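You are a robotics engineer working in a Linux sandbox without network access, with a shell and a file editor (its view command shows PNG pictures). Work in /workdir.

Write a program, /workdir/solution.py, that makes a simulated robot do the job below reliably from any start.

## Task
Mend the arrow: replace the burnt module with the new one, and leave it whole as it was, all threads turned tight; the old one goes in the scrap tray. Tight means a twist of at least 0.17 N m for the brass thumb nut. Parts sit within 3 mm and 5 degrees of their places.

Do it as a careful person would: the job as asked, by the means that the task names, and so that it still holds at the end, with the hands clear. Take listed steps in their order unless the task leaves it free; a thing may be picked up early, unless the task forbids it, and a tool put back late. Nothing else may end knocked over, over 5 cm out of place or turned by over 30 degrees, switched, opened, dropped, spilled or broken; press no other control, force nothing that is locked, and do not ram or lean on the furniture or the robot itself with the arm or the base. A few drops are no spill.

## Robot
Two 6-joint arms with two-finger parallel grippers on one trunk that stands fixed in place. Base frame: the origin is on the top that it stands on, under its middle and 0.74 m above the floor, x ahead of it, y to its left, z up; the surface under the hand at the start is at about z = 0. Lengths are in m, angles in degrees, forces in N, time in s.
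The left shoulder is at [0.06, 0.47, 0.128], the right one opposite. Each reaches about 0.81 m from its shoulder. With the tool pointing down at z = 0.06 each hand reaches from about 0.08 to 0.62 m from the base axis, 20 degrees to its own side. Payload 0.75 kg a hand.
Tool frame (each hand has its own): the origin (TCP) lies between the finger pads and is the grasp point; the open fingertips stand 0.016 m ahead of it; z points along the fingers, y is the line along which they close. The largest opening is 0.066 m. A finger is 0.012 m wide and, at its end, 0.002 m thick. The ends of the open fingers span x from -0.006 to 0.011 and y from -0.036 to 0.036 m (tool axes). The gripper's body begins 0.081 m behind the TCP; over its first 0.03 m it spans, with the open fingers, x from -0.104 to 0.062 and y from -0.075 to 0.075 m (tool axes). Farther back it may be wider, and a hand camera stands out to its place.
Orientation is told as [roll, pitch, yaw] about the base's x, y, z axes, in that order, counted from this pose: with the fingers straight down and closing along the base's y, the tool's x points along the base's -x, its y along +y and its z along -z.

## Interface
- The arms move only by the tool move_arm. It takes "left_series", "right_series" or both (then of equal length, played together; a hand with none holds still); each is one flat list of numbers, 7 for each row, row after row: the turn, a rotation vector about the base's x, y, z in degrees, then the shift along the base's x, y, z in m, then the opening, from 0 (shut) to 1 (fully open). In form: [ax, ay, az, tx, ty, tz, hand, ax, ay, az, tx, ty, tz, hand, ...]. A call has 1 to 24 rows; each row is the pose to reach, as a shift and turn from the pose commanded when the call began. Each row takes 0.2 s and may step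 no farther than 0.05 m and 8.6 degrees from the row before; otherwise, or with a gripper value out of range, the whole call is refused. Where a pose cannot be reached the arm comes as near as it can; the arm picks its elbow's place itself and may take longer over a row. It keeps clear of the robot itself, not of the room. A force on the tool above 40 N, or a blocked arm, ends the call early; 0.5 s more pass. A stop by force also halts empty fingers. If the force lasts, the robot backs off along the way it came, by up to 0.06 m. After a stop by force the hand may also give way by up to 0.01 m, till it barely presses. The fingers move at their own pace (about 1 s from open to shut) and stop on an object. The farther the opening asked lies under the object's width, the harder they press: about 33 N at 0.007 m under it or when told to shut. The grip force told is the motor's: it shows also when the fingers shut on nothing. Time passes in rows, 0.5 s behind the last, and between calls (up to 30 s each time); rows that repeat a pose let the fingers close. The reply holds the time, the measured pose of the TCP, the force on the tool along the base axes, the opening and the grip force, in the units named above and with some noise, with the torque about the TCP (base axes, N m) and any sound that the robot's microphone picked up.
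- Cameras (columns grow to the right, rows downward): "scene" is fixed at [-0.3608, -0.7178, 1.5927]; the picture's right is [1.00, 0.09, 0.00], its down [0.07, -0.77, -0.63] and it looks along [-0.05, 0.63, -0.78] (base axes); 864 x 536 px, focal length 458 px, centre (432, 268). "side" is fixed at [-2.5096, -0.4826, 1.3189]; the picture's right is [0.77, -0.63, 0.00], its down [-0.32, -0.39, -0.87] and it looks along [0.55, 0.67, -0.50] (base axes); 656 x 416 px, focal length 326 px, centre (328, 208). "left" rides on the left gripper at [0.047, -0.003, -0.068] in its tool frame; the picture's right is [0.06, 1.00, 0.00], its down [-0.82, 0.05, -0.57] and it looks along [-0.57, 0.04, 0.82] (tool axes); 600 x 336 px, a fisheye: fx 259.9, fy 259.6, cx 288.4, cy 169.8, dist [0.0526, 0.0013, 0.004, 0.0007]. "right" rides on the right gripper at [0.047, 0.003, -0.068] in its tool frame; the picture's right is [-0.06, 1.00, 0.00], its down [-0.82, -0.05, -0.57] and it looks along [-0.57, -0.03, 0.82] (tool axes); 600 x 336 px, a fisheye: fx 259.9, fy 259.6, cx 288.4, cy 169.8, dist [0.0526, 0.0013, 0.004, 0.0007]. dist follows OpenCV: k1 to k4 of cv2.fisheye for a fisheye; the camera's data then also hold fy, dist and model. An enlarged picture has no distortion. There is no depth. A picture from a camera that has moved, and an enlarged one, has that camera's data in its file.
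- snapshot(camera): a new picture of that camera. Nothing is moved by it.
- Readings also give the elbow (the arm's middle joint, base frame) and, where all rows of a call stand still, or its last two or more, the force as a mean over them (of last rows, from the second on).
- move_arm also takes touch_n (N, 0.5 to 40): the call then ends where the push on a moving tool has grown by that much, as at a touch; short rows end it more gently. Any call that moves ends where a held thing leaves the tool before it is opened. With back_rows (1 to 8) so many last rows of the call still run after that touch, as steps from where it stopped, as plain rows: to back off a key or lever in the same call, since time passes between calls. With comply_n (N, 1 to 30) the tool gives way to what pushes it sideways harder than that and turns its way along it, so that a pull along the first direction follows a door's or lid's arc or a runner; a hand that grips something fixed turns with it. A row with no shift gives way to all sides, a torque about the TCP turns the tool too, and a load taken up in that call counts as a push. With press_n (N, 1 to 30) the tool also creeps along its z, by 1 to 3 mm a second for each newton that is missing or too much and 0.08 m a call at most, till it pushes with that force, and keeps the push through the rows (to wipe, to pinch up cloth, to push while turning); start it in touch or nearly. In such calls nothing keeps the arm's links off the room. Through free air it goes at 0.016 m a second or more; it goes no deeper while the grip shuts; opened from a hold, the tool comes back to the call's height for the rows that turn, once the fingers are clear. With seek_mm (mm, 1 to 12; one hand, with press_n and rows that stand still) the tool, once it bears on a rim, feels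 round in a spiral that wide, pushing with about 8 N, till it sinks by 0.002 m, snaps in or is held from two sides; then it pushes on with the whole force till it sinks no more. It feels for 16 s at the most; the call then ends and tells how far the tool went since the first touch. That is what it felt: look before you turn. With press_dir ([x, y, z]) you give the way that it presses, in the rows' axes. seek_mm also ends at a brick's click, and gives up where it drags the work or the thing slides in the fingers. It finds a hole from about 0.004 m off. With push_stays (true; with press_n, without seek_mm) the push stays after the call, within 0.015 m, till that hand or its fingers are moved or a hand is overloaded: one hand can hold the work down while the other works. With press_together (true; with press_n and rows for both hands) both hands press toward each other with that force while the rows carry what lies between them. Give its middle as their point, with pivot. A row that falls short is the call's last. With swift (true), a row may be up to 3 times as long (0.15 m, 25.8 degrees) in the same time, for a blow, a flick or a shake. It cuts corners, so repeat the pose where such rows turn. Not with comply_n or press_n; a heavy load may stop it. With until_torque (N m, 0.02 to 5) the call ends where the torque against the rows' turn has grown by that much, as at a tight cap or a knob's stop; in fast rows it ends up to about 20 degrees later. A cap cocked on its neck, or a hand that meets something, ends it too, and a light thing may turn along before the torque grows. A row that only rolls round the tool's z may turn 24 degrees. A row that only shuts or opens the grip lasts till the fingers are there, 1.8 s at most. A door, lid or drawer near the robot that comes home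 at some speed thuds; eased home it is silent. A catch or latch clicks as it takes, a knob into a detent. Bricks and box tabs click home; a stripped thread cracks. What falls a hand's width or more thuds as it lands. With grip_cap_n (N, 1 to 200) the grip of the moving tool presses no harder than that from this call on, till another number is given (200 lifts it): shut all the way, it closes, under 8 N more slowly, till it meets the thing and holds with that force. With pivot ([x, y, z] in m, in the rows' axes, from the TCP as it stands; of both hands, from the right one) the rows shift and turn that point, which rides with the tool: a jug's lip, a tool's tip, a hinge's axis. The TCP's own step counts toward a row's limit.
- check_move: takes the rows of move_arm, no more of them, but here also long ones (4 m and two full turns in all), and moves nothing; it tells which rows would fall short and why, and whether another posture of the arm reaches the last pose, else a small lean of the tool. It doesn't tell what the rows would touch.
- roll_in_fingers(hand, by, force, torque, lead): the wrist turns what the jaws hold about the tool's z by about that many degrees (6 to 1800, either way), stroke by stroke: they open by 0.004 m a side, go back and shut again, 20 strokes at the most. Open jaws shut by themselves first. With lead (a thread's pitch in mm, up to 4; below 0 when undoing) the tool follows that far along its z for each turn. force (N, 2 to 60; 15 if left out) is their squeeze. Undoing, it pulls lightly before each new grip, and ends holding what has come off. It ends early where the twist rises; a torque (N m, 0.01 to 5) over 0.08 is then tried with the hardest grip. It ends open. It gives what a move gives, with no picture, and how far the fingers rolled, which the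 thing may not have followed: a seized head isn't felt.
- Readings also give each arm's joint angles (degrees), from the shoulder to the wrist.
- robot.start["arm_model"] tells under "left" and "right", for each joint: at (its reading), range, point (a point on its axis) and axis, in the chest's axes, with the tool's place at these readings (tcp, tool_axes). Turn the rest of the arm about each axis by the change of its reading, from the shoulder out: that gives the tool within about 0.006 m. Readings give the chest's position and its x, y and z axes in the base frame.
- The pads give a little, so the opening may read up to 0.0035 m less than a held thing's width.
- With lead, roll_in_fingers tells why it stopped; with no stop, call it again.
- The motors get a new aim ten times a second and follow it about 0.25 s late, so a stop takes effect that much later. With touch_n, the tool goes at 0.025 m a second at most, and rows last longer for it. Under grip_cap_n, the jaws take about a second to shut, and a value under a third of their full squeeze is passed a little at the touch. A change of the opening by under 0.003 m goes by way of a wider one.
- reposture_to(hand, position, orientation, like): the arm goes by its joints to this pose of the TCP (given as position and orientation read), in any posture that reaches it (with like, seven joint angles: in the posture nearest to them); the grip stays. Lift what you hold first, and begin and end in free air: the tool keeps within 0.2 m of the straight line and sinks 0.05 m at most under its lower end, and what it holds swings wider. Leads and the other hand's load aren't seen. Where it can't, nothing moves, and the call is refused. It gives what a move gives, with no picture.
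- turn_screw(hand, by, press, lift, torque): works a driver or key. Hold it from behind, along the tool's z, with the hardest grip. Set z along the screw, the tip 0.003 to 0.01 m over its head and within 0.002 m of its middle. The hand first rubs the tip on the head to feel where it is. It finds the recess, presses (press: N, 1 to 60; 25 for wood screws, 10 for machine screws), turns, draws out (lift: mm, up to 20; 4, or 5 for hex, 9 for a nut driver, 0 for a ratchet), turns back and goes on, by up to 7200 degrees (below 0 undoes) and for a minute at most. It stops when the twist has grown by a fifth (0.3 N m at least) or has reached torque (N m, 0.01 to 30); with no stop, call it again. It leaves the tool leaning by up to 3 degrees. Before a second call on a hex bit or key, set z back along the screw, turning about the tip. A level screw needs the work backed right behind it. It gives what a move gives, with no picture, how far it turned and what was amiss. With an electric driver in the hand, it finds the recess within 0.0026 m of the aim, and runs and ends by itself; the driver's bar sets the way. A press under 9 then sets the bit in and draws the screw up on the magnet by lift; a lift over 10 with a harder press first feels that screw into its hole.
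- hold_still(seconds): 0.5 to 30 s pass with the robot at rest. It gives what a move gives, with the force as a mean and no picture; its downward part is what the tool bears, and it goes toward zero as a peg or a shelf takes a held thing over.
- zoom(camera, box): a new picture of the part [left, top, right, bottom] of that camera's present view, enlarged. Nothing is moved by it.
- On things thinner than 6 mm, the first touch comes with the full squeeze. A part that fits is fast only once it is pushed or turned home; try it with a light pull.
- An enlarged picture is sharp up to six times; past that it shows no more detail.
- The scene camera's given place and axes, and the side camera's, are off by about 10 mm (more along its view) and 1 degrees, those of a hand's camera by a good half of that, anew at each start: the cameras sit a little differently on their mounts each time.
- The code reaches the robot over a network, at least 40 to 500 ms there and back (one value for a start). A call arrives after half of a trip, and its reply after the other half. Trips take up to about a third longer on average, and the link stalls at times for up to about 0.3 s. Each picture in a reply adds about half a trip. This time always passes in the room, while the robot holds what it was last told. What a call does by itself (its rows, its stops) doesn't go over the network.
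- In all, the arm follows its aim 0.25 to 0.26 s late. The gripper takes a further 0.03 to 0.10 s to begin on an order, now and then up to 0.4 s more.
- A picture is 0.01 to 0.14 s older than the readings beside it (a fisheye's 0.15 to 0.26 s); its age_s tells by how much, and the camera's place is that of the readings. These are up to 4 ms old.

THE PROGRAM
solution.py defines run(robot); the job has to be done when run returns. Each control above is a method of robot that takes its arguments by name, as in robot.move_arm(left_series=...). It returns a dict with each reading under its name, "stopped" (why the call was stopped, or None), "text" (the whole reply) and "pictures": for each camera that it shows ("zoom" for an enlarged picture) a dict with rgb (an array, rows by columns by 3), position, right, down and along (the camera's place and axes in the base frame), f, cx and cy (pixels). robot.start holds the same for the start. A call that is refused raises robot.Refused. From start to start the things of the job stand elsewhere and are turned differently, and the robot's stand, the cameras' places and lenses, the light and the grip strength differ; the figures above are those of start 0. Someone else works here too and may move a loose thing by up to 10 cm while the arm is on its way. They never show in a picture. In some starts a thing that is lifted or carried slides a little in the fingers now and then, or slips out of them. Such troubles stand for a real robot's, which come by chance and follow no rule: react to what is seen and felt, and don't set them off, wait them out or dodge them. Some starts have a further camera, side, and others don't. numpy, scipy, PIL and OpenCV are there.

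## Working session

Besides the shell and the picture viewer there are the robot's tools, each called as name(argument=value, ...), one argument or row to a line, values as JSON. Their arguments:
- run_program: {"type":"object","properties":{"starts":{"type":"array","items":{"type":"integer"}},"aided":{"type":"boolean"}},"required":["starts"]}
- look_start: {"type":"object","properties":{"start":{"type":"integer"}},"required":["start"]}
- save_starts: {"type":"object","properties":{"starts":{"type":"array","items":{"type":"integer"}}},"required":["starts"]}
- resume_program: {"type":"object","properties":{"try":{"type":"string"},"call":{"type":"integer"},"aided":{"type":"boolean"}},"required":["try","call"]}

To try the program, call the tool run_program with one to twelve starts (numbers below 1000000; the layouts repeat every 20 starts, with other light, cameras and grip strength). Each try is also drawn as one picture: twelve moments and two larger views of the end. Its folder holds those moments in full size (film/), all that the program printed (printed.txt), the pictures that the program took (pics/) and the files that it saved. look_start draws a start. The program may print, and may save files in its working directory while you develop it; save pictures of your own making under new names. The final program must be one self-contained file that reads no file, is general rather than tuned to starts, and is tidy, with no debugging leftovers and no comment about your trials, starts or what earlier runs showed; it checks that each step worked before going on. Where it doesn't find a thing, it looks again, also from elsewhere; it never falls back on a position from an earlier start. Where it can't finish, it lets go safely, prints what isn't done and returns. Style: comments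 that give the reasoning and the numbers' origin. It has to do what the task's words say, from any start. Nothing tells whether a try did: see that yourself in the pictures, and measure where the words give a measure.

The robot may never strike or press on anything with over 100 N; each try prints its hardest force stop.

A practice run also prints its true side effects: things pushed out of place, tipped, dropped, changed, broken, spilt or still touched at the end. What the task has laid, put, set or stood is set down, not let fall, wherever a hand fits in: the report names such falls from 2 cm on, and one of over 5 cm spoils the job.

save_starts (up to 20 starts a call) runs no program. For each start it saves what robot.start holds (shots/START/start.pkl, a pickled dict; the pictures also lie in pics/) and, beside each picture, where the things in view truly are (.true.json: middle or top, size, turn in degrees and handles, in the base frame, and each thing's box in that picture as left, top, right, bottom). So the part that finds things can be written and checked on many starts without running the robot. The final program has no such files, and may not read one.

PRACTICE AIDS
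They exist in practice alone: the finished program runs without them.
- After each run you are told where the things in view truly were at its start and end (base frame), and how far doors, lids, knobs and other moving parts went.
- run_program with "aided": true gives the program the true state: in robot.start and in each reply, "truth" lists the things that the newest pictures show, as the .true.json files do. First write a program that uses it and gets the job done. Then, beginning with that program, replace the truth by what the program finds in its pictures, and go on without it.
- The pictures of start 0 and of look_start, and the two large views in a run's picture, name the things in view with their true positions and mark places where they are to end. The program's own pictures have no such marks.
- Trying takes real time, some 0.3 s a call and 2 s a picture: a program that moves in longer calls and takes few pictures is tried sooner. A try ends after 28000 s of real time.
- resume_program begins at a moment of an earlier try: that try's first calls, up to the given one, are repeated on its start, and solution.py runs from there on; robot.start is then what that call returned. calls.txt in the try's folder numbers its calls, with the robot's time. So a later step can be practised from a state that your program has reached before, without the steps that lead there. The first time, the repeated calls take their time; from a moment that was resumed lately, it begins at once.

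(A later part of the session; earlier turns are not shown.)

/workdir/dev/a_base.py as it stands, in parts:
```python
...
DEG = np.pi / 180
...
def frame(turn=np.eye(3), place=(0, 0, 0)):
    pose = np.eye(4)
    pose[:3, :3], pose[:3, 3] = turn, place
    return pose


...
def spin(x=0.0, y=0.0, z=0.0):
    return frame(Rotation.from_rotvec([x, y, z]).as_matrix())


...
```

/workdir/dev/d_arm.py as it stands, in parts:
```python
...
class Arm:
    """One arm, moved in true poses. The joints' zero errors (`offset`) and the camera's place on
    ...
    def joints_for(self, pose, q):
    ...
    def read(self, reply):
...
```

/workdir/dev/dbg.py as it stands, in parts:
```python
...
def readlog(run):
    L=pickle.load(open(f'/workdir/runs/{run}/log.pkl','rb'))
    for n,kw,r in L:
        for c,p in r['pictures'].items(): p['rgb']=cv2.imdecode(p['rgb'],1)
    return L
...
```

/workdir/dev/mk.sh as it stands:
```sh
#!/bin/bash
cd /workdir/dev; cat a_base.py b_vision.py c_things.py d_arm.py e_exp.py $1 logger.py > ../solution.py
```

```bash
cd /workdir; cat dev/c_things.py dev/d_arm.py
```

```text
# ---------------------------------------------------------------- the things

# Every thing's frame has its origin in the middle of its underside. The board's x runs from the
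# arrow to the hood; hood and module sit on it with the same axes.
BOARD_SIZE = np.array([240, 132, 12]) * MM
HOOD_SIZE = np.array([48, 92, 28]) * MM
MODULE_SIZE = np.array([24, 46, 19]) * MM
TRAY_SIZE = np.array([110, 90, 24]) * MM
NUT_RADIUS, NUT_HEIGHT = 12.5 * MM, 14 * MM
HOOD_SEAT = shift(75 * MM, 0, 12 * MM)
NUT_SEAT = shift(75 * MM, -25 * MM, 40 * MM)
# The arrow's strokes: 8 mm wide, 16 mm high, with a half-round top.
STROKES = np.array([[(-68, 18), (12, 18)], [(-68, -18), (12, -18)], [(-110, 0), (-61, 47)], [(-110, 0), (-61, -47)]]) * MM


def board_model(eye):
    rows = [box_outline(eye, BOARD_SIZE, LIGHT, 1, corner=12 * MM, step=3 * MM, axes=(0, 1))]
    up = np.array([0, 0, 1.0])
    for a, b in np.pad(STROKES, ((0, 0), (0, 0), (0, 1))):
        along = (b - a) / norm(b - a)
        side = np.cross(up, along) * 4 * MM
        section = [side * np.cos(t) + up * (24 + 4 * np.sin(t)) * MM for t in np.linspace(0, np.pi, 9)]
        section += [side + up * 12 * MM, up * 12 * MM - side]
        outline = bar_outline(eye, a + along * 12 * MM, b - along * 5 * MM, section, YELLOW, -1, 3 * MM)
        rows.append(outline[outline[:, 2] > 20 * MM])       # their feet lie in shadow and blur
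    return np.vstack(rows)


CELL = 2 * MM                               # of the maps of the bench
MAP_X = np.arange(-0.06, 0.62, CELL)        # all of the bench that the hands can work on
MAP_Y = np.arange(-0.50, 0.50, CELL)


def from_above(view, height):
    """The picture's channels on a level plane, as maps over MAP_X and MAP_Y, and where it shows it."""
    pixels = view.pixels(grid(MAP_X, MAP_Y, [height])).reshape(len(MAP_X), len(MAP_Y), 2)
    seen = view.shows(pixels)
    maps = [cv2.remap(c, pixels.astype(np.float32), None, cv2.INTER_LINEAR) for c in view.channels]
    return maps, seen


def ramp(values, low, high):
    return np.clip((values - low) / (high - low), 0, 1).astype(np.float32)


def stamp(shapes, yaw, half):
    """A map tile, `half` cells to each side, of weighted polygons turned by yaw."""
    tile = np.zeros((2 * half + 1,) * 2, np.float32)
    for corners, weight in shapes:
        cells = apply(spin(z=yaw), np.pad(corners, ((0, 0), (0, 1))))[:, 1::-1] / CELL + half
        cv2.fillPoly(tile, [np.round(cells * 16).astype(np.int32)], float(weight), shift=4)
    return tile


def oblong(width, length, x=0.0, y=0.0):
    return np.array([(-1, -1), (1, -1), (1, 1), (-1, 1)]) * [width / 2, length / 2] + [x, y]


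def matches(layers, yaws, half, count, least):
    """The best places and turns for a pattern. layers: pairs of a map and the shapes sought in it."""
    best = np.full(layers[0][0].shape, -np.inf, np.float32)
    turn = np.zeros_like(best)
    for yaw in yaws:
        score = 0
        for values, shapes in layers:
            tile = stamp(shapes, yaw, half)
            score = score + cv2.filter2D(values, -1, tile / np.maximum(tile, 0).sum(), borderType=cv2.BORDER_CONSTANT)
        turn[score > best] = yaw
        best = np.maximum(best, score)
    found = []
    while len(found) < count and best.max() / len(layers) > least:
        i, j = np.unravel_index(best.argmax(), best.shape)
        found.append(flat(MAP_X[i], MAP_Y[j], turn[i, j]))
        cv2.circle(best, (int(j), int(i)), half // 2, -np.inf, -1)
    return found


def board_guesses(view):
    """Where a yellow arrow on a dark plate of the board's size lies in the picture."""
    maps, seen = from_above(view, 18 * MM)
    yellow = cv2.GaussianBlur(ramp(maps[YELLOW], 0.12, 0.3) * seen, (0, 0), 1.5)
    dark = (ramp(maps[LIGHT], 0.9, 0.6) - 0.5) * seen
    strokes = [(np.array([a + side, b + side, b - side, a - side]), 1) for a, b in STROKES
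               for side in [(b - a)[::-1] * [-1, 1] / norm(b - a) * 6 * MM]]
    plate = oblong(*BOARD_SIZE[:2])
    return matches([(yellow, [(plate, -0.15)] + strokes), (dark, [(plate * 1.25, -1), (plate, 1)])],
                   np.arange(0, 360, 8) * DEG, 88, 3, 0.15)


# ---------------------------------------------------------------- the arms

JOINTS = [0, 1, 3, 4, 5, 6]     # the third of the seven listed joints is a dummy
# Measured in slow sweeps: a joint only starts to move once its command leads by this much ...
DEAD_BAND = np.array([0.38, 0.66, 0.57, 0.12, 0.14, 0.34]) * DEG
# ... and beyond that its motor pushes with so many N m for each radian of lead.
STIFFNESS = np.array([80, 144, 130, 25, 25, 11.0])


class Arm:
    """One arm, moved in true poses. The joints' zero errors (`offset`) and the camera's place on
    the hand (`mount`) are measured at the start. `lead` is how far each joint's command is ahead
    of the joint; moves take up the friction's dead band by it, so that small steps come out true."""

    def __init__(self, robot, side):
        self.robot, self.side = robot, side
        model = robot.start['arm_model'][side]
        chest = frame(orthonormal(robot.start['chest axes']), robot.start['chest position'])
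        self.at = np.array(model['at'])[JOINTS] * DEG
        self.range = np.array(model['range'])[JOINTS] * DEG
        self.points = apply(chest, np.array(model['point'])[JOINTS])
        self.axes = np.array([chest[:3, :3] @ model['axis'][j] / norm(model['axis'][j]) for j in JOINTS])
        self.rest = chest @ frame(orthonormal(model['tool_axes']), model['tcp'])
        self.shoulder = self.points[1]
        self.offset, self.lead, self.grip = np.zeros(6), np.zeros(6), 1.0
        self.q = self.at
        self.read(robot.start)
        self.mount = inverse(self.pose) @ View(robot.start['pictures'][side]).pose

    def kinematics(self, q):
        """The tool's pose at these joint angles, and its Jacobian."""
        pose, axes, points = np.eye(4), [], []
        for axis, point, turn in zip(self.axes, self.points,
                                     Rotation.from_rotvec(self.axes * (q - self.at)[:, None]).as_matrix()):
            axes.append(pose[:3, :3] @ axis)
            points.append(apply(pose, point))
            pose = pose @ frame(turn, point - turn @ point)
        pose = pose @ self.rest
        return pose, np.hstack([np.cross(axes, pose[:3, 3] - np.array(points)), axes]).T

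    def joints_for(self, pose, q):
        for _ in range(40):
            now, jacobian = self.kinematics(q)
            miss = gap(pose, now)
            if abs(miss).max() < 1e-6:
                return q
            step = np.linalg.solve(jacobian.T @ jacobian + 1e-6 * np.eye(6), jacobian.T @ miss)
            q = q + step / max(1.0, abs(step).max() / 0.35)
        return None

    def posture(self, pose):
        """The joint readings that put the tool at a true pose, elbow up, or None if there are none.
        A nearly straight elbow (under 20 degrees) moves the tool too coarsely to count."""
        reach = pose[:3, 3] - self.shoulder
        seed = np.array([0, 15, 85, 0, 80, 0]) * DEG
        ahead = self.kinematics(seed)[0][:3, 3] - self.shoulder
        seed[0] = wrap(np.arctan2(reach[1], reach[0]) - np.arctan2(ahead[1], ahead[0])) * self.axes[0, 2]
        seed[5] = -wrap(yaw_of(pose) - yaw_of(self.kinematics(seed)[0])) * self.kinematics(seed)[1][5, 5] * -1
        q = self.joints_for(pose, seed)
        if q is None:
            return None
        q = wrap(q - self.offset)
        fits = (q > self.range[:, 0] + 4 * DEG).all() and (q < self.range[:, 1] - 4 * DEG).all()
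        return q if fits and q[2] > 20 * DEG else None

    def read(self, reply):
        angles = np.array(reply[self.side + '_joint angles'])[JOINTS] * DEG
        finer = self.joints_for(read_pose(reply, self.side), angles)     # the pose has more digits
        self.q = finer if finer is not None and abs(finer - angles).max() < 0.5 * DEG else angles
        self.opening = reply[self.side + '_opening']
        self.force = np.array(reply.get(self.side + '_mean force', reply[self.side + '_wrist_force']))
        self.torque = np.array(reply[self.side + '_wrist_torque'])
        self.reply = reply

    @property
    def pose(self):
        return self.kinematics(self.q + self.offset)[0]

    def look(self, box=None):
        if box is None:
            view = View(self.robot.snapshot(camera=self.side)['pictures'][self.side])
        else:
            view = View(self.robot.zoom(camera=self.side, box=box)['pictures']['zoom'])
        view.pose, view.q = self.pose @ self.mount, self.q
        mask_fingers(view, self.mount, self.opening)
        return view

    def send(self, commands, grip, **options):
        """Play joint commands as rows, and keep track of how far each joint lags behind."""
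        self.grip = self.grip if grip is None else grip
        for first in range(0, len(commands), 22):
            part, before = commands[first:first + 22], self.q
            origin = self.kinematics(self.q + self.lead)[0]
            rows = []
            for q in part:
                d = gap(self.kinematics(q)[0], origin)
                rows += [*(d[3:] / DEG), *d[:3], self.grip]
            self.read(self.robot.move_arm(**{self.side + '_series': [float(v) for v in rows]}, **options))
            self.lead = part[-1] - self.q
            if self.reply['stopped']:
                self.lead = np.zeros(6)
                return before
        return None

    def follow(self, path, grip=None, wait=2):
        """Go through joint readings in free air. Each joint's command leads by its dead band in
        the direction in which it is going."""
        lead, last, commands, start = np.clip(self.lead, -DEAD_BAND, DEAD_BAND), self.q, [], self.q
        for q in path:
            lead = np.clip(lead + 20 * (q - last), -DEAD_BAND, DEAD_BAND)
            commands.append(q + lead)
            last = q
        self.send(commands + commands[-1:] * wait, grip)
        if self.reply['stopped']:
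            raise Trouble(f'the {self.side} arm was stopped: {self.reply["stopped"]}')
        # A joint that has been dragged along lags by its dead band; the rest is the arm's sag.
        dragged = (abs(self.q - start) > 0.12 * DEG) & (abs(lead) > 0.99 * DEAD_BAND) & ((self.q - start) * lead > 0)
        self.lead = np.where(dragged, lead, np.clip(self.lead, -DEAD_BAND, DEAD_BAND))

    def line(self, start, goal, step):
        """Joint readings along a straight line of the tool, the wrist rolling within its range."""
        end = self.posture(goal)
        if end is None:
            raise Trouble(f'the {self.side} hand does not reach {goal[:3, 3].round(3).tolist()}')
        a = self.kinematics(np.r_[start[:5], end[5]] + self.offset)[0]
        d = gap(goal, a)
        count = int(max(norm(d[:3]) / step, (norm(d[3:]) + abs(end[5] - start[5])) / (6 * DEG))) + 1
        path, q = [], start + self.offset
        for k in range(1, count + 1):
            q = self.joints_for(between(a, goal, k / count), q)
            if q is None:
                raise Trouble(f'the {self.side} hand has no straight way to its goal')
            path.append(np.r_[(q - self.offset)[:5], start[5] + (end[5] - start[5]) * k / count])
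        return path

    def move(self, *poses, grip=None, step=0.03, wait=2):
        path = [self.q]
        for pose in poses:
            path += self.line(path[-1], pose, step)
        self.follow(path[1:], grip, wait)

    def settle(self, goal, within=0.4 * MM, tries=4):
        """Correct small misses until the readings say that the tool is at the goal."""
        for _ in range(tries):
            miss = gap(goal, self.pose)
            if norm(miss[:2]) < within and abs(miss[2]) < 2 * within and norm(miss[3:]) < 0.5 * DEG:
                break
            self.move(goal, step=2 * MM)

    def set_grip(self, grip, wait=6, **options):
        self.lead = np.clip(self.lead, -DEAD_BAND, DEAD_BAND)
        self.send([self.q] * wait, grip, **options)
```

```bash
cd /workdir; cat dev/e_exp.py dev/x1.py dev/logger.py dev/dbg.py mont.py
```

```text
from scipy.optimize import least_squares
np.set_printoptions(suppress=True,linewidth=200,precision=2)
def tool(x,y,z,yaw=0.0,lean=0.0): return flat(x,y,yaw,z)@spin(y=lean)@DOWN
def calibrate(arm,sightings,board,sure):
    def misses(x):
        b=board@flat(*x[6:]); o=[]
        for q,seen,cov in sightings:
            d=gap(inverse(b)@arm.kinematics(q+x[:6])[0]@arm.mount@seen,np.eye(4))
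            o.append(d/np.sqrt(np.diag(cov)+np.array([.5*MM]*3+[.15*DEG]*3)**2))
        return np.r_[np.concatenate(o),x[:6]/(np.array([1,1.2,1.2,3,3,3])*DEG)/3,x[6:]/sure]
    s=least_squares(misses,np.r_[arm.offset,0,0,0],loss='soft_l1',x_scale=.01)
    arm.offset=s.x[:6]; print('offset',arm.offset/DEG,'res',s.fun[:-9].reshape(-1,6).std(0))
    return board@flat(*s.x[6:])
def setup(robot):
    L,R=Arm(robot,'left'),Arm(robot,'right')
    R.move(tool(.26,-.22,.2,0,20*DEG)); L.move(tool(.24,.2,.2,0,20*DEG))
    st=View(robot.start['pictures']['left']); v=L.look(); 
    L.mount,fit=find_mount([(st,robot.start['left_opening']),(v,L.opening),(L.look([135,30,465,336]),L.opening)],L.mount); print(fit.share,L.mount[:3,3]*1000)
    v=L.look()
    for g in board_guesses(v):
        fit=fit_edges([(v,board_model)],g,[.02,.02,.03,.1,.1,.1],.06); print('guess',g[:3,3],yaw_of(g)/DEG,fit.share,fit.count,fit.pose[:3,3])
        if fit.share>.6: break
    S=[(v.q,inverse(v.pose)@fit.pose,fit.covariance)]
    B=calibrate(L,S,flat(*fit.pose[:2,3],yaw_of(fit.pose)),np.array([.1,.1,1]))
    for P in (tool(.02,0,.14,np.pi/2,10*DEG),tool(-.03,.0,.10,np.pi/2-.8,10*DEG),tool(.075,-.02,.10,np.pi/2,0)):
        L.move(B@P); print('miss',gap(B@P,L.pose)*1000)
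        v=L.look(); fit=fit_edges([(v,board_model)],B,[.01,.01,.01,.05,.05,.05],.04,[(B@HOOD_SEAT,HOOD_SIZE)]); print(fit.share,fit.count,gap(fit.pose,B)*1000)
        S.append((v.q,inverse(v.pose)@fit.pose,fit.covariance)); B=calibrate(L,S,B,np.array([.1,.1,1]))
    print('board',B[:3,3]*1000,yaw_of(B)/DEG)
    return L,R,B
def relook(L,B,hid=True):
    v=L.look(); fit=fit_edges([(v,board_model)],B,[.003,.003,.001,.005,.005,.02],.02,[(B@HOOD_SEAT,HOOD_SIZE)] if hid else []); print('relook',round(fit.share,2),fit.count,gap(fit.pose,B)*1000); return fit.pose
def rel(L,B,P): return gap(inverse(B)@L.pose,P)*[1000,1000,1000,57.3,57.3,57.3]
def run(robot):
    L,R,B=setup(robot)
    G=tool(.075,-.025,.059,np.pi/2)
    for dz in (.025,.012,0):
        P=shift(z=dz)@G
        L.move(B@P,step=.005); print('after move',rel(L,B,P))
        for k in range(3):
            L.settle(B@P,tries=1); print('  settle',rel(L,B,P),L.lead/DEG)
        B=relook(L,B)
    L.look([170,20,430,280])
    robot.zoom(camera='scene',box=[400,240,560,400])
    L.set_grip(0.0,grip_cap_n=15); print(L.reply['text']); print(rel(L,B,G))
    L.look()
    r=robot.roll_in_fingers(hand='left',by=-1800,force=15,lead=-1.0); print(r['text']); L.read(r); print(rel(L,B,G))
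    B=relook(L,B); L.look([170,20,430,280])
    robot.zoom(camera='scene',box=[400,240,560,400])
import pickle as _pk, time as _tm, cv2 as _cv
class Logged:
    def __init__(s,robot):
        s._r=robot; s.start=robot.start; s.Refused=robot.Refused; s.log=[('start',{},s._pack(robot.start))]
    def _pack(s,r):
        o={k:v for k,v in r.items() if k!='pictures'}
        o['pictures']={c:{k:(_cv.imencode('.png',v)[1] if k=='rgb' else v) for k,v in p.items()} for c,p in r.get('pictures',{}).items() if c not in('scene','side')}
        return o
    def __getattr__(s,n):
        f=getattr(s._r,n)
        def g(**kw):
            r=f(**kw); s.log.append((n,kw,s._pack(r))); return r
        return g
    def dump(s):
        _pk.dump(s.log,open('log.pkl','wb'))
_run=run
def run(robot):
    r=Logged(robot)
    try: _run(r)
    finally: r.dump()
import pickle, cv2, numpy as np
np.set_printoptions(suppress=True,linewidth=200,precision=2)
def save(n,img): cv2.imwrite('/workdir/pics/'+n+'.png',np.ascontiguousarray(img[...,::-1]))
def readlog(run):
    L=pickle.load(open(f'/workdir/runs/{run}/log.pkl','rb'))
    for n,kw,r in L:
        for c,p in r['pictures'].items(): p['rgb']=cv2.imdecode(p['rgb'],1)
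    return L
def tile(ims,cols):
    h=max(i.shape[0] for i in ims); w=max(i.shape[1] for i in ims)
    o=np.zeros((h*((len(ims)+cols-1)//cols),w*min(cols,len(ims)),3),np.uint8)
    for k,i in enumerate(ims): o[k//cols*h:k//cols*h+i.shape[0],k%cols*w:k%cols*w+i.shape[1]]=i
    return o
def overlay(view,pose,model,sc=1.0,img=None,text='',col=(255,0,255),hidden_by=()):
    if img is None:
        img=np.clip(view.rgb*210,0,255).astype(np.uint8); img[view.masked,2]=90
        img=cv2.resize(img,None,fx=sc,fy=sc,interpolation=cv2.INTER_CUBIC)
    if model is not None:
        rows=model(apply(inverse(pose),view.pose[:3,3])); P=apply(pose,rows[:,:3]); uv=view.pixels(P); ok=view.shows(uv)
        for box in hidden_by: ok&=~behind_box(view.pose[:3,3],P,*box,margin=.0015)
        if ok.any():
            rows=rows[ok]; uv=uv[ok]
            q,n,w=seek_edges(view,inverse(view.pose)@pose,rows,0.006*view.focal[0]); good=(abs(((q-uv)*n).sum(1))/view.focal[0]<.004)&(w>.25)
            for p,g in zip((uv+.5)*sc-.5,good): cv2.circle(img,tuple(np.round(p*16).astype(int)),14,(0,255,0) if g else col,-1,cv2.LINE_AA,4)
    if text: cv2.putText(img,text,(4,img.shape[0]-6),0,.45,(255,255,0),1,cv2.LINE_AA)
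    return img
import sys
from PIL import Image, ImageDraw
def mont(out, files, cols=3, scale=1.0):
    ims=[Image.open(f).convert('RGB') for f in files]
    ims=[m.resize((int(m.width*scale),int(m.height*scale)),Image.LANCZOS) for m in ims]
    w=max(m.width for m in ims); rows=[ims[i:i+cols] for i in range(0,len(ims),cols)]
    H=sum(max(m.height for m in r) for r in rows)
    W=Image.new('RGB',(w*min(cols,len(ims)),H)); y=0;k=0
    for r in rows:
        for i,m in enumerate(r):
            W.paste(m,(w*i,y)); ImageDraw.Draw(W).text((w*i+3,y+3),files[k].split('/')[-1],fill=(255,0,255)); k+=1
        y+=max(m.height for m in r)
    W.save(out)
if __name__=='__main__':
    mont(sys.argv[1], sys.argv[4:], int(sys.argv[2]), float(sys.argv[3]))
```

```bash
cd /workdir/dev && ./mk.sh x1.py && wc ../solution.py
```

```text
  651  3819 30659 ../solution.py
```

run_program(
  starts=[16],
  aided=true,
)

```text
start 16: the program ran to its end; ended at 122 s after 34 calls; force stops 0; side effects: arrow hood is still touched; arrow nut is still touched; picture: runs/005_start16/film.png
truly, at the start (base frame, m): arrow sign board middle [0.227, 0.157, 0.024], turned -63.0 degrees; grey hood middle [0.261, 0.09, 0.026], turned -63.0 degrees; new module middle [0.163, -0.119, 0.01], turned 80.0 degrees; brass thumb nut middle [0.239, 0.079, 0.047], turned -63.0 degrees; scrap tray top [0.276, -0.152, 0.004], turned 82.0 degrees; scrap tray middle [0.276, -0.152, 0.012], turned 82.0 degrees; arrow sign leaflet middle [0.571, -0.008, 0.133], turned -90.0 degrees; yellow neon reel middle [0.545, 0.405, 0.018], turned -138.0 degrees; blue neon vee middle [0.294, -0.315, 0.008], turned -86.0 degrees; orange neon curl middle [0.391, -0.34, 0.008], turned -98.0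 degrees; long blue neon stroke middle [0.195, -0.315, 0.008], turned -93.0 degrees
truly, at the end (base frame, m): arrow sign board middle [0.227, 0.156, 0.024], turned -63.0 degrees; grey hood middle [0.26, 0.089, 0.026], turned -63.0 degrees; new module middle [0.163, -0.119, 0.01], turned 80.0 degrees; brass thumb nut middle [0.238, 0.078, 0.047], turned -47.0 degrees; scrap tray top [0.276, -0.152, 0.004], turned 82.0 degrees; scrap tray middle [0.276, -0.152, 0.012], turned 82.0 degrees; blue neon vee middle [0.294, -0.315, 0.008], turned -86.0 degrees; long blue neon stroke middle [0.195, -0.315, 0.008], turned -93.0 degrees; orange neon curl middle [0.391, -0.34, 0.008], turned -98.0 degrees; arrow sign leaflet middle [0.571, -0.008, 0.133], turned -90.0 degrees; marked clear plate middle [0.27, -0.53, 0.005], turned -90.0 degrees; cocktail sign leaflet middle [0.569, -0.53, 0.133], turned -90.0 degrees
7 -0.17 -0.33]
  settle [1.91 0.99 1.17 0.07 0.01 0.29] [-0.38  0.66 -0.57  0.12  0.14  0.34]
  settle [-1.47 -0.49 -2.36 -0.15  0.03 -0.35] [ 0.38 -0.66  0.57  0.12 -0.14 -0.34]
  settle [ 2.54  0.81  4.03  0.39 -0.28  0.31] [ 0.28  0.46 -0.57 -0.12  0.14  0.34]
relook 0.88 159 [ 0.16  0.01 -0.16 -1.34  0.47  0.45]
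after move [-2.77 -0.4  -3.09 -0.35  0.48 -0.26]
  settle [ 3.12 -1.09  3.29  0.21 -0.33  0.1 ] [ 0.38 -0.66 -0.57 -0.12  0.14  0.34]
  settle [-3.12  1.54 -2.94 -0.13  0.09 -0.17] [-0.38 -0.66  0.57  0.12 -0.14 -0.34]
  settle [ 2.49 -1.14  0.63 -0.1  -0.14  0.18] [ 0.38  0.66 -0.57 -0.12  0.14  0.34]
relook 0.92 135 [ 0.02 -0.46 -0.26 -1.16 -0.05 -1.52]
clock: 43.5
left_position: [0.2363, 0.0783, 0.0604]
left_orientation: [0.2, 2.5, 30.6]
left_wrist_force: [1.1, -4.0, 0.6]
left_mean force: [1.87, -3.96, -0.08]
left_wrist_torque: [0.1, 0.14, 0.0]
left_opening: 0.0248
left_finger_force: 7.3
left_joint angles: [64.6, 20.1, 0.0, 95.5, 2.9, 64.5, 93.9]
left_elbow: [0.1278, 0.3271, 0.3889]
right_position: [0.2595, -0.2236, 0.207]
right_orientation: [0.4, 20.2, -0.6]
right_wrist_force: [0.9, 1.8, -0.8]
right_mean force: [1.34, 1.48, -0.25]
right_wrist_torque: [-0.07, -0.01, 0.0]
right_opening: 0.066
right_finger_force: 0.0
right_joint angles: [42.4, 1.0, 0.0, 95.2, 14.0, 98.4, 43.2]
right_elbow: [0.108, -0.4261, 0.4269]
left joints allow a turn about the tool's z of: [270.0, -80.0]
chest position: [0.0001, -0.0, 0.1279]
chest axes: [[1.0, 0.0, 0.0], [0.0, 1.0, 0.0], [0.0, 0.0, 1.0]]
[ 0.76 -0.58  0.63  0.11  0.23  0.26]
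clock: 120.8
left_position: [0.2353, 0.0762, 0.0575]
left_orientation: [1.2, 2.6, 54.3]
left_wrist_force: [-0.9, 3.3, 3.4]
left_mean force: [-1.15, 2.68, 4.42]
left_wrist_torque: [-0.17, -0.12, -0.02]
left_opening: 0.0234
left_finger_force: 32.7
left_joint angles: [64.7, 20.4, 0.0, 95.5, 3.2, 63.9, 117.5]
left_elbow: [0.129, 0.325, 0.388]
right_position: [0.2592, -0.2239, 0.2081]
right_orientation: [0.5, 20.1, -0.5]
right_wrist_force: [0.3, 0.2, -0.3]
right_mean force: [-0.02, 0.29, 0.05]
right_wrist_torque: [0.0, -0.04, 0.0]
right_opening: 0.066
right_finger_force: 0.0
right_joint angles: [42.3, 0.8, 0.0, 95.2, 14.1, 98.4, 43.1]
right_elbow: [0.107, -0.4269, 0.4271]
chest position: [0.0001, -0.0, 0.1279]
chest axes: [[1.0, 0.0, 0.0], [0.0, 1.0, 0.0], [0.0, 0.0, 1.0]]
fingers rolled: -29.0
strokes: 3
stopped: the arm has no room for the strokes
[ 2.16 -2.45 -2.35 -0.24  0.11 23.92]
relook 1.0 85 [-0.08 -1.13 -0.12 -0.21  0.3   2.48]
```

```bash
cd /workdir/runs/005_start16; ls . pics film; head -40 printed.txt; cat calls.txt
```

```text
.:
calls.txt
film
film.png
log.pkl
pics
printed.txt
solution.py

film:
00_0s.png
01_5s.png
02_11s.png
03_11s.png
04_18s.png
05_24s.png
06_29s.png
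07_35s.png
08_40s.png
09_40s.png
10_121s.png
11_122s.png

pics:
000_left.json
000_left.png
000_right.json
000_right.png
000_scene.json
000_scene.png
000_side.json
000_side.png
003_left.json
003_left.png
004_zoom.json
004_zoom.png
006_left.json
006_left.png
009_left.json
009_left.png
011_left.json
011_left.png
014_left.json
014_left.png
020_left.json
020_left.png
026_left.json
026_left.png
033_left.json
033_left.png
034_zoom.json
034_zoom.png
035_zoom.json
035_zoom.png
037_left.json
037_left.png
040_left.json
040_left.png
041_zoom.json
041_zoom.png
042_zoom.json
042_zoom.png
0.9765625 [ 44.52  -7.73 -68.31]
guess [0.22 0.15 0.  ] -64.00000997688738 0.864 216 [0.22 0.15 0.  ]
offset [ 0.08 -0.06 -0.05 -2.05 -0.38  0.4 ] res [0. 0. 0. 0. 0. 0.]
miss [-0.42 -0.15  0.33 -9.22 11.29  0.27]
0.8653846153846154 180 [-4.26 -1.36  0.69 -6.92  9.08  3.33]
offset [-0.    0.2  -0.34 -2.76  0.18 -2.56] res [0.19 0.   0.23 0.1  0.15 0.01]
miss [ -0.2   -0.71  -1.37   4.72 -13.07   3.25]
0.8917525773195877 173 [-1.69  1.66  0.09 -0.02 -1.26 -1.28]
offset [-0.    0.43 -0.61 -2.71  0.41 -2.46] res [1.65 0.61 0.13 0.19 0.13 0.11]
miss [ -1.39   3.09   2.55 -12.59  10.28   0.22]
0.8666666666666667 156 [ 0.62 -0.5   0.37  1.43  2.73  0.48]
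offset [-0.    0.56 -0.78 -2.67  0.35 -2.43] res [1.63 0.6  0.06 0.19 0.11 0.1 ]
board [233.39 159.54   0.  ] -63.077992562592065
after move [-3.41 -0.39 -3.17  0.14  0.63  0.13]
  settle [ 1.04  0.84  2.39 -0.12  0.04 -0.02] [-0.38  0.28 -0.57  0.12 -0.14 -0.34]
  settle [-2.04 -1.   -1.69 -0.04  0.12  0.24] [ 0.38 -0.33  0.57 -0.12 -0.14  0.34]
  settle [ 0.82  1.04  2.1  -0.11 -0.26  0.07] [-0.38  0.66 -0.57 -0.12  0.14 -0.34]
relook 0.86 163 [-0.05 -0.48  0.24 -0.71  2.09 -1.94]
after move [-2.13 -1.47  0.39  0.07 -0.17 -0.33]
  settle [1.91 0.99 1.17 0.07 0.01 0.29] [-0.38  0.66 -0.57  0.12  0.14  0.34]
  settle [-1.47 -0.49 -2.36 -0.15  0.03 -0.35] [ 0.38 -0.66  0.57  0.12 -0.14 -0.34]
  settle [ 2.54  0.81  4.03  0.39 -0.28  0.31] [ 0.28  0.46 -0.57 -0.12  0.14  0.34]
relook 0.88 159 [ 0.16  0.01 -0.16 -1.34  0.47  0.45]
after move [-2.77 -0.4  -3.09 -0.35  0.48 -0.26]
  settle [ 3.12 -1.09  3.29  0.21 -0.33  0.1 ] [ 0.38 -0.66 -0.57 -0.12  0.14  0.34]
  settle [-3.12  1.54 -2.94 -0.13  0.09 -0.17] [-0.38 -0.66  0.57  0.12 -0.14 -0.34]
  settle [ 2.49 -1.14  0.63 -0.1  -0.14  0.18] [ 0.38  0.66 -0.57 -0.12  0.14  0.34]
relook 0.92 135 [ 0.02 -0.46 -0.26 -1.16 -0.05 -1.52]
clock: 43.5
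left_position: [0.2363, 0.0783, 0.0604]
left_orientation: [0.2, 2.5, 30.6]
left_wrist_force: [1.1, -4.0, 0.6]
left_mean force: [1.87, -3.96, -0.08]
left_wrist_torque: [0.1, 0.14, 0.0]
left_opening: 0.0248
left_finger_force: 7.3
left_joint angles: [64.6, 20.1, 0.0, 95.5, 2.9, 64.5, 93.9]
left_elbow: [0.1278, 0.3271, 0.3889]
right_position: [0.2595, -0.2236, 0.207]
right_orientation: [0.4, 20.2, -0.6]
1 2.5 s move_arm
2 4.7 s move_arm
3 4.9 s snapshot
4 5.3 s zoom
5 6.9 s snapshot
6 10.8 s move_arm
7 11.0 s snapshot
8 14.2 s move_arm
9 14.4 s snapshot
10 18.2 s move_arm
11 18.4 s snapshot
12 20.4 s move_arm
13 22.2 s move_arm
14 23.8 s move_arm
15 25.3 s move_arm
16 25.6 s snapshot
17 27.5 s move_arm
18 29.1 s move_arm
19 30.6 s move_arm
20 32.1 s move_arm
21 32.4 s snapshot
22 34.5 s move_arm
23 36.2 s move_arm
24 38.0 s move_arm
25 39.7 s move_arm
26 40.0 s snapshot
27 40.4 s zoom
28 40.8 s zoom
29 43.5 s move_arm
30 43.7 s snapshot
31 120.8 s roll_in_fingers
32 121.0 s snapshot
33 121.4 s zoom
34 121.8 s zoom
```

View /workdir/runs/005_start16/film.png

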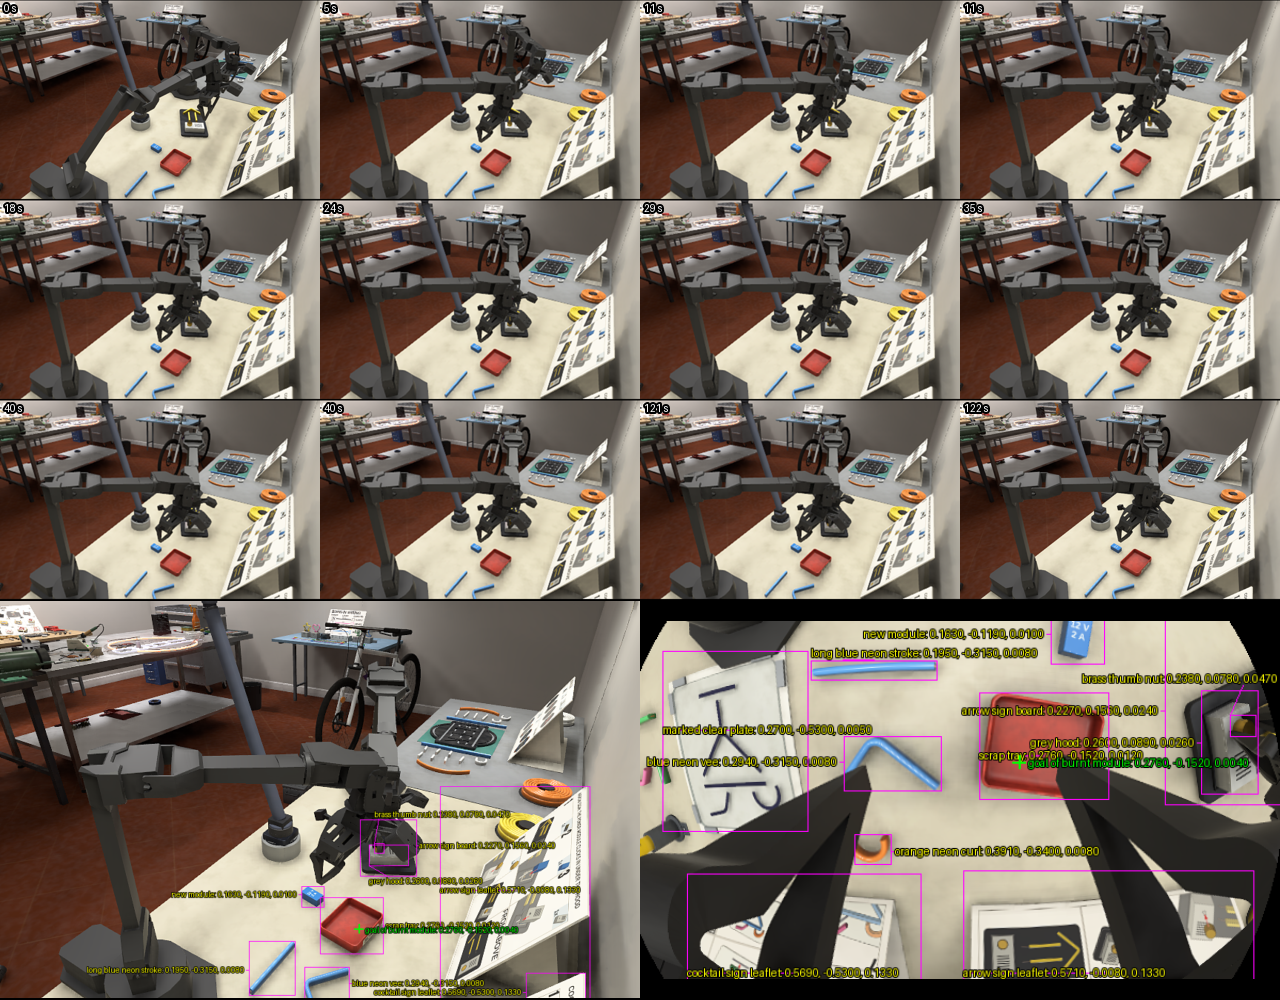

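```bash
cd /workdir/runs/005_start16; python3 ../../mont.py ../../pics/m.png 3 0.75 pics/033_left.png pics/037_left.png pics/040_left.png pics/034_zoom.png pics/041_zoom.png pics/042_zoom.png; cd ../../dev; cat > t10.py <<'E'
exec(open('dbg.py').read())
L=readlog('005_start16')
for i,(n,kw,r) in enumerate(L):
    if n in('move_arm','roll_in_fingers'):
        s=kw.get('left_series'); 
        print(i,n,r['clock'],len(s)//7 if s else None,np.array(s[-7:])*[1,1,1,1000,1000,1000,1] if s else '',np.array(r['left_position'])*1000,r['left_joint angles'])
print(L[31][2]['text'])
print(L[31][2].keys())
E
python3 t10.py
```

```text
1 move_arm 2.5 None  [348.7 230.1 211.7] [39.7, 3.9, 0.0, 88.4, 0.0, 88.9, 39.5]
2 move_arm 4.7 7 [  -0.59   19.22    0.16 -113.26  -29.02  -10.31    1.  ] [238.4 201.7 199. ] [47.5, 1.7, 0.0, 95.9, 14.5, 96.4, 47.5]
6 move_arm 10.8 10 [  3.    -7.82  29.65   0.56 -63.58 -66.85   1.  ] [238.  138.6 140.3] [55.9, 6.0, 0.0, 100.3, 11.6, 75.3, 82.7]
8 move_arm 14.2 11 [ -3.23  -0.21 -45.9  -26.04  44.95 -31.24   1.  ] [212.  183.8 102.2] [56.2, 3.5, 0.0, 111.4, 9.8, 73.4, 37.0]
10 move_arm 18.2 14 [   3.2    -9.44   46.44   30.11 -106.48   -5.11    1.  ] [241.4  79.4  97.7] [64.3, 17.7, 0.0, 91.5, 1.9, 71.0, 93.8]
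12 move_arm 20.4 5 [  0.34   1.24   0.17  -8.57   5.87 -18.58   1.  ] [234.3  82.8  81.4] [64.6, 17.9, 0.0, 94.5, 2.6, 68.1, 94.1]
13 move_arm 22.2 5 [-1.81 -0.72  0.32  9.57 -5.91 11.17  1.  ] [237.4  79.3  87. ] [64.3, 17.9, 0.0, 93.4, 2.9, 68.6, 93.6]
14 move_arm 23.8 4 [ 0.48 -0.15 -0.12 -8.1   3.64 -2.25  1.  ] [234.4  81.3  82.9] [64.6, 17.7, 0.0, 94.4, 2.8, 67.8, 94.2]
15 move_arm 25.3 4 [-0.02 -0.04 -0.18  8.86 -3.11 -0.15  1.  ] [237.5  79.6  86.7] [64.3, 17.7, 0.0, 93.7, 2.8, 68.1, 93.7]
17 move_arm 27.5 5 [  0.94   0.67  -0.74  -9.45   2.2  -20.19   1.  ] [234.   80.8  72.3] [64.7, 18.4, 0.0, 95.6, 2.8, 65.7, 93.6]
18 move_arm 29.1 4 [-0.63 -0.21  1.68  9.76 -3.95  5.02  1.  ] [238.   78.2  73.1] [64.4, 19.1, 0.0, 94.3, 2.8, 66.5, 93.8]
19 move_arm 30.6 4 [-0.49 -0.17 -1.7  -8.67  2.67  3.25  1.  ] [235.2  80.6  69.6] [64.5, 18.8, 0.0, 95.6, 3.0, 65.6, 93.2]
20 move_arm 32.1 4 [ 0.38 -0.2   0.92  3.76 -4.62 -0.42  1.  ] [238.1  77.6  75.9] [64.6, 18.9, 0.0, 94.1, 2.4, 66.6, 94.2]
22 move_arm 34.5 6 [  0.83   1.09  -0.07  -0.19   9.07 -22.79   1.  ] [235.   81.9  56.9] [64.4, 19.8, 0.0, 96.6, 3.3, 63.9, 93.1]
23 move_arm 36.2 5 [ -2.1   -1.63   0.06   0.2  -10.77  18.19   1.  ] [237.   76.4  63.2] [64.7, 19.9, 0.0, 95.2, 2.7, 64.4, 94.0]
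24 move_arm 38.0 5 [ 0.85  0.86  0.11  1.81 10.19 -8.74  1.  ] [236.6  83.1  57. ] [64.2, 19.5, 0.0, 97.1, 3.0, 63.3, 93.1]
25 move_arm 39.7 5 [ 0.52 -0.11 -0.06 -2.77 -9.1  -1.56  1.  ] [236.7  76.9  60.6] [64.5, 20.1, 0.0, 95.4, 3.0, 64.2, 93.8]
29 move_arm 43.5 6 [-0.27 -0.01  0.1   1.44  2.81  2.29  0.  ] [236.3  78.3  60.4] [64.6, 20.1, 0.0, 95.5, 2.9, 64.5, 93.9]
31 roll_in_fingers 120.8 None  [235.3  76.2  57.5] [64.7, 20.4, 0.0, 95.5, 3.2, 63.9, 117.5]
clock: 120.8
left_position: [0.2353, 0.0762, 0.0575]
left_orientation: [1.2, 2.6, 54.3]
left_wrist_force: [-0.9, 3.3, 3.4]
left_mean force: [-1.15, 2.68, 4.42]
left_wrist_torque: [-0.17, -0.12, -0.02]
left_opening: 0.0234
left_finger_force: 32.7
left_joint angles: [64.7, 20.4, 0.0, 95.5, 3.2, 63.9, 117.5]
left_elbow: [0.129, 0.325, 0.388]
right_position: [0.2592, -0.2239, 0.2081]
right_orientation: [0.5, 20.1, -0.5]
right_wrist_force: [0.3, 0.2, -0.3]
right_mean force: [-0.02, 0.29, 0.05]
right_wrist_torque: [0.0, -0.04, 0.0]
right_opening: 0.066
right_finger_force: 0.0
right_joint angles: [42.3, 0.8, 0.0, 95.2, 14.1, 98.4, 43.1]
right_elbow: [0.107, -0.4269, 0.4271]
chest position: [0.0001, -0.0, 0.1279]
chest axes: [[1.0, 0.0, 0.0], [0.0, 1.0, 0.0], [0.0, 0.0, 1.0]]
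fingers rolled: -29.0
strokes: 3
stopped: the arm has no room for the strokes
dict_keys(['stopped', 'text', 'clock', 'left_position', 'left_orientation', 'left_wrist_force', 'left_mean force', 'left_wrist_torque', 'left_opening', 'left_finger_force', 'left_joint angles', 'left_elbow', 'right_position', 'right_orientation', 'right_wrist_force', 'right_mean force', 'right_wrist_torque', 'right_opening', 'right_finger_force', 'right_joint angles', 'right_elbow', 'chest position', 'chest axes', 'fingers rolled', 'strokes', 'truth', 'pictures'])
```

View /workdir/pics/m.png

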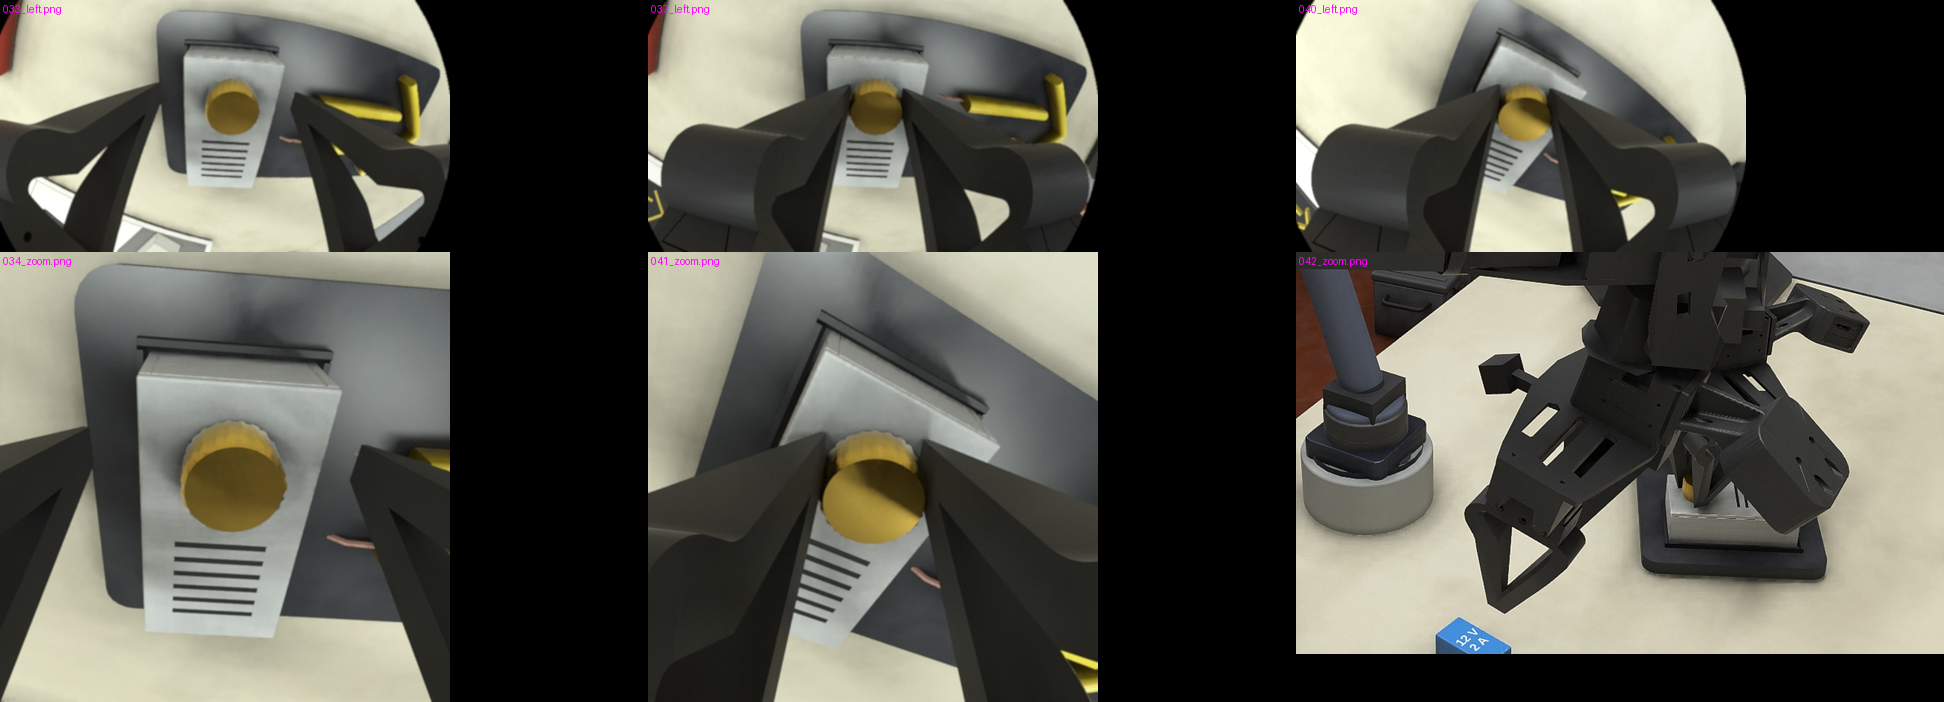

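```bash
cd /workdir/dev; cat > lib.py <<'E'
for f in ('a_base','b_vision','c_things','d_arm','dbg'): exec(open('/workdir/dev/'+f+'.py').read())
import pickle
class Fake:
    def __init__(s,L): s.start=L[0][2]
def cmds(L,side):
    A=Arm(Fake(L),side); C=A.pose; out=[]
    for i,(n,kw,r) in enumerate(L):
        if n=='move_arm' and kw.get(side+'_series'):
            s=np.array(kw[side+'_series']).reshape(-1,7)
            C=frame(spin(*s[-1,:3]*DEG)[:3,:3]@C[:3,:3],C[:3,3]+s[-1,3:6])
            q0=A.q; A.read(r); qc=A.joints_for(C,A.q)
            out.append((i,q0,A.q,qc,r))
    return out
E
cat > t10.py <<'E'
exec(open('lib.py').read())
L=readlog('005_start16'); last=None
for i,q0,q,qc,r in cmds(L,'left'):
    print(i,'dq',(q-q0)/DEG,'dcmd',(qc-last)/DEG if last is not None else '','lead',(qc-q)/DEG); last=qc
E
python3 t10.py; cat k0.py | head -60
```

```text
2 dq [ 7.82 -2.17  7.47 14.47  7.52  8.  ] dcmd  lead [ 0.27 -0.48  0.14  0.3   0.06  0.04]
6 dq [  8.36   4.26   4.42  -2.96 -21.16  35.15] dcmd [  8.09   5.45   4.6   -2.58 -21.53  34.62] lead [-0.01  0.7   0.32  0.68 -0.32 -0.49]
8 dq [  0.39  -2.4   11.07  -1.73  -1.86 -45.67] dcmd [  0.78  -3.29  10.73  -2.37  -1.55 -45.54] lead [ 0.39 -0.18 -0.01  0.03 -0.01 -0.37]
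10 dq [  8.04  14.11 -19.88  -7.98  -2.39  56.81] dcmd [  7.6   14.36 -20.04  -7.14  -2.83  56.79] lead [-0.04  0.06 -0.17  0.88 -0.45 -0.4 ]
12 dq [ 0.37  0.22  3.01  0.72 -2.89  0.29] dcmd [ 0.24  0.19  3.54  1.1  -2.89 -0.14] lead [-0.17  0.03  0.37  1.26 -0.44 -0.83]
13 dq [-0.29  0.02 -1.18  0.25  0.56 -0.53] dcmd [-0.88 -0.31 -1.81  0.16  0.21 -0.6 ] lead [-0.75 -0.3  -0.26  1.16 -0.79 -0.89]
14 dq [ 0.29 -0.2   1.15 -0.08 -0.87  0.58] dcmd [ 0.93 -0.82  1.69 -0.38 -0.55  0.91] lead [-0.11 -0.92  0.28  0.87 -0.48 -0.56]
15 dq [-0.31 -0.01 -0.77  0.06  0.39 -0.5 ] dcmd [-0.88  1.17 -1.75 -0.02  0.61 -1.02] lead [-0.68  0.25 -0.7   0.78 -0.26 -1.08]
17 dq [ 0.4   0.67  1.94 -0.05 -2.51 -0.1 ] dcmd [ 0.92  1.13  2.43  0.28 -2.42 -0.08] lead [-0.17  0.71 -0.21  1.11 -0.18 -1.06]
18 dq [-0.34  0.74 -1.33  0.    0.77  0.28] dcmd [-0.97  0.51 -1.84  0.07  0.63  0.72] lead [-0.8   0.47 -0.72  1.17 -0.32 -0.62]
19 dq [ 0.11 -0.31  1.21  0.24 -0.9  -0.63] dcmd [ 0.85 -1.56  1.76  0.1  -0.66 -0.94] lead [-0.06 -0.78 -0.17  1.03 -0.08 -0.93]
20 dq [ 0.07  0.03 -1.38 -0.6   1.05  0.97] dcmd [-0.02  1.15 -1.72 -0.42  0.76  1.12] lead [-0.14  0.34 -0.51  1.21 -0.37 -0.77]
22 dq [-0.23  1.    2.44  0.9  -2.76 -1.16] dcmd [-0.79  1.14  3.03  0.78 -2.86 -1.38] lead [-0.71  0.47  0.07  1.09 -0.48 -0.99]
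23 dq [ 0.34  0.01 -1.37 -0.65  0.56  0.98] dcmd [ 0.86 -1.35 -1.72 -0.64  0.38  1.22] lead [-0.19 -0.88 -0.27  1.09 -0.65 -0.75]
24 dq [-0.5  -0.32  1.82  0.4  -1.09 -0.94] dcmd [-1.   -0.07  1.94  0.5  -0.66 -1.15] lead [-0.69 -0.64 -0.16  1.19 -0.22 -0.96]
25 dq [ 0.36  0.53 -1.6  -0.04  0.84  0.73] dcmd [ 1.02  1.55 -2.14 -0.42  0.94  1.2 ] lead [-0.03  0.39 -0.7   0.81 -0.12 -0.48]
29 dq [ 0.05 -0.04  0.1  -0.2   0.25  0.13] dcmd [-0.38 -0.65  0.56  0.13 -0.13 -0.35] lead [-0.46 -0.22 -0.24  1.13 -0.5  -0.96]
from v1 import *
class Kin:
    def __init__(s,start,side):
        m=start['arm_model'][side]; k=[0,1,3,4,5,6]; c=np.array(start['chest position'])
        s.k=k; s.at=np.radians(np.array(m['at'])[k]); s.pt=np.array(m['point'])[k]+c; s.ax=np.array(m['axis'])[k]
        s.ax/=np.linalg.norm(s.ax,axis=1,keepdims=True)
        u,_,v=np.linalg.svd(np.array(m['tool_axes']).T); s.T0=T(u@v,np.array(m['tcp'])+c)
    def fk(s,q):
        M=np.eye(4);ax=[];pt=[]
        for a,p,d in zip(s.ax,s.pt,q-s.at):
            ax.append(M[:3,:3]@a); pt.append(app(M,p)); R=Rot.from_rotvec(a*d).as_matrix(); M=M@T(R,p-R@p)
        M=M@s.T0; ax=np.array(ax)
        return M,np.vstack([np.cross(ax,M[:3,3]-np.array(pt)).T,ax.T])
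    def ik(s,M,q):
        q=q.copy()
        for _ in range(20):
            A,J=s.fk(q); e=diff(M,A); q+=np.linalg.solve(J,e)
            if abs(e).max()<1e-7: break
        return q
def diff(A,B): return np.r_[A[:3,3]-B[:3,3],Rot.from_matrix(A[:3,:3]@B[:3,:3].T).as_rotvec()]
def pose(r,side): return T(rpy2R(r[side+'_orientation']),r[side+'_position'])
```

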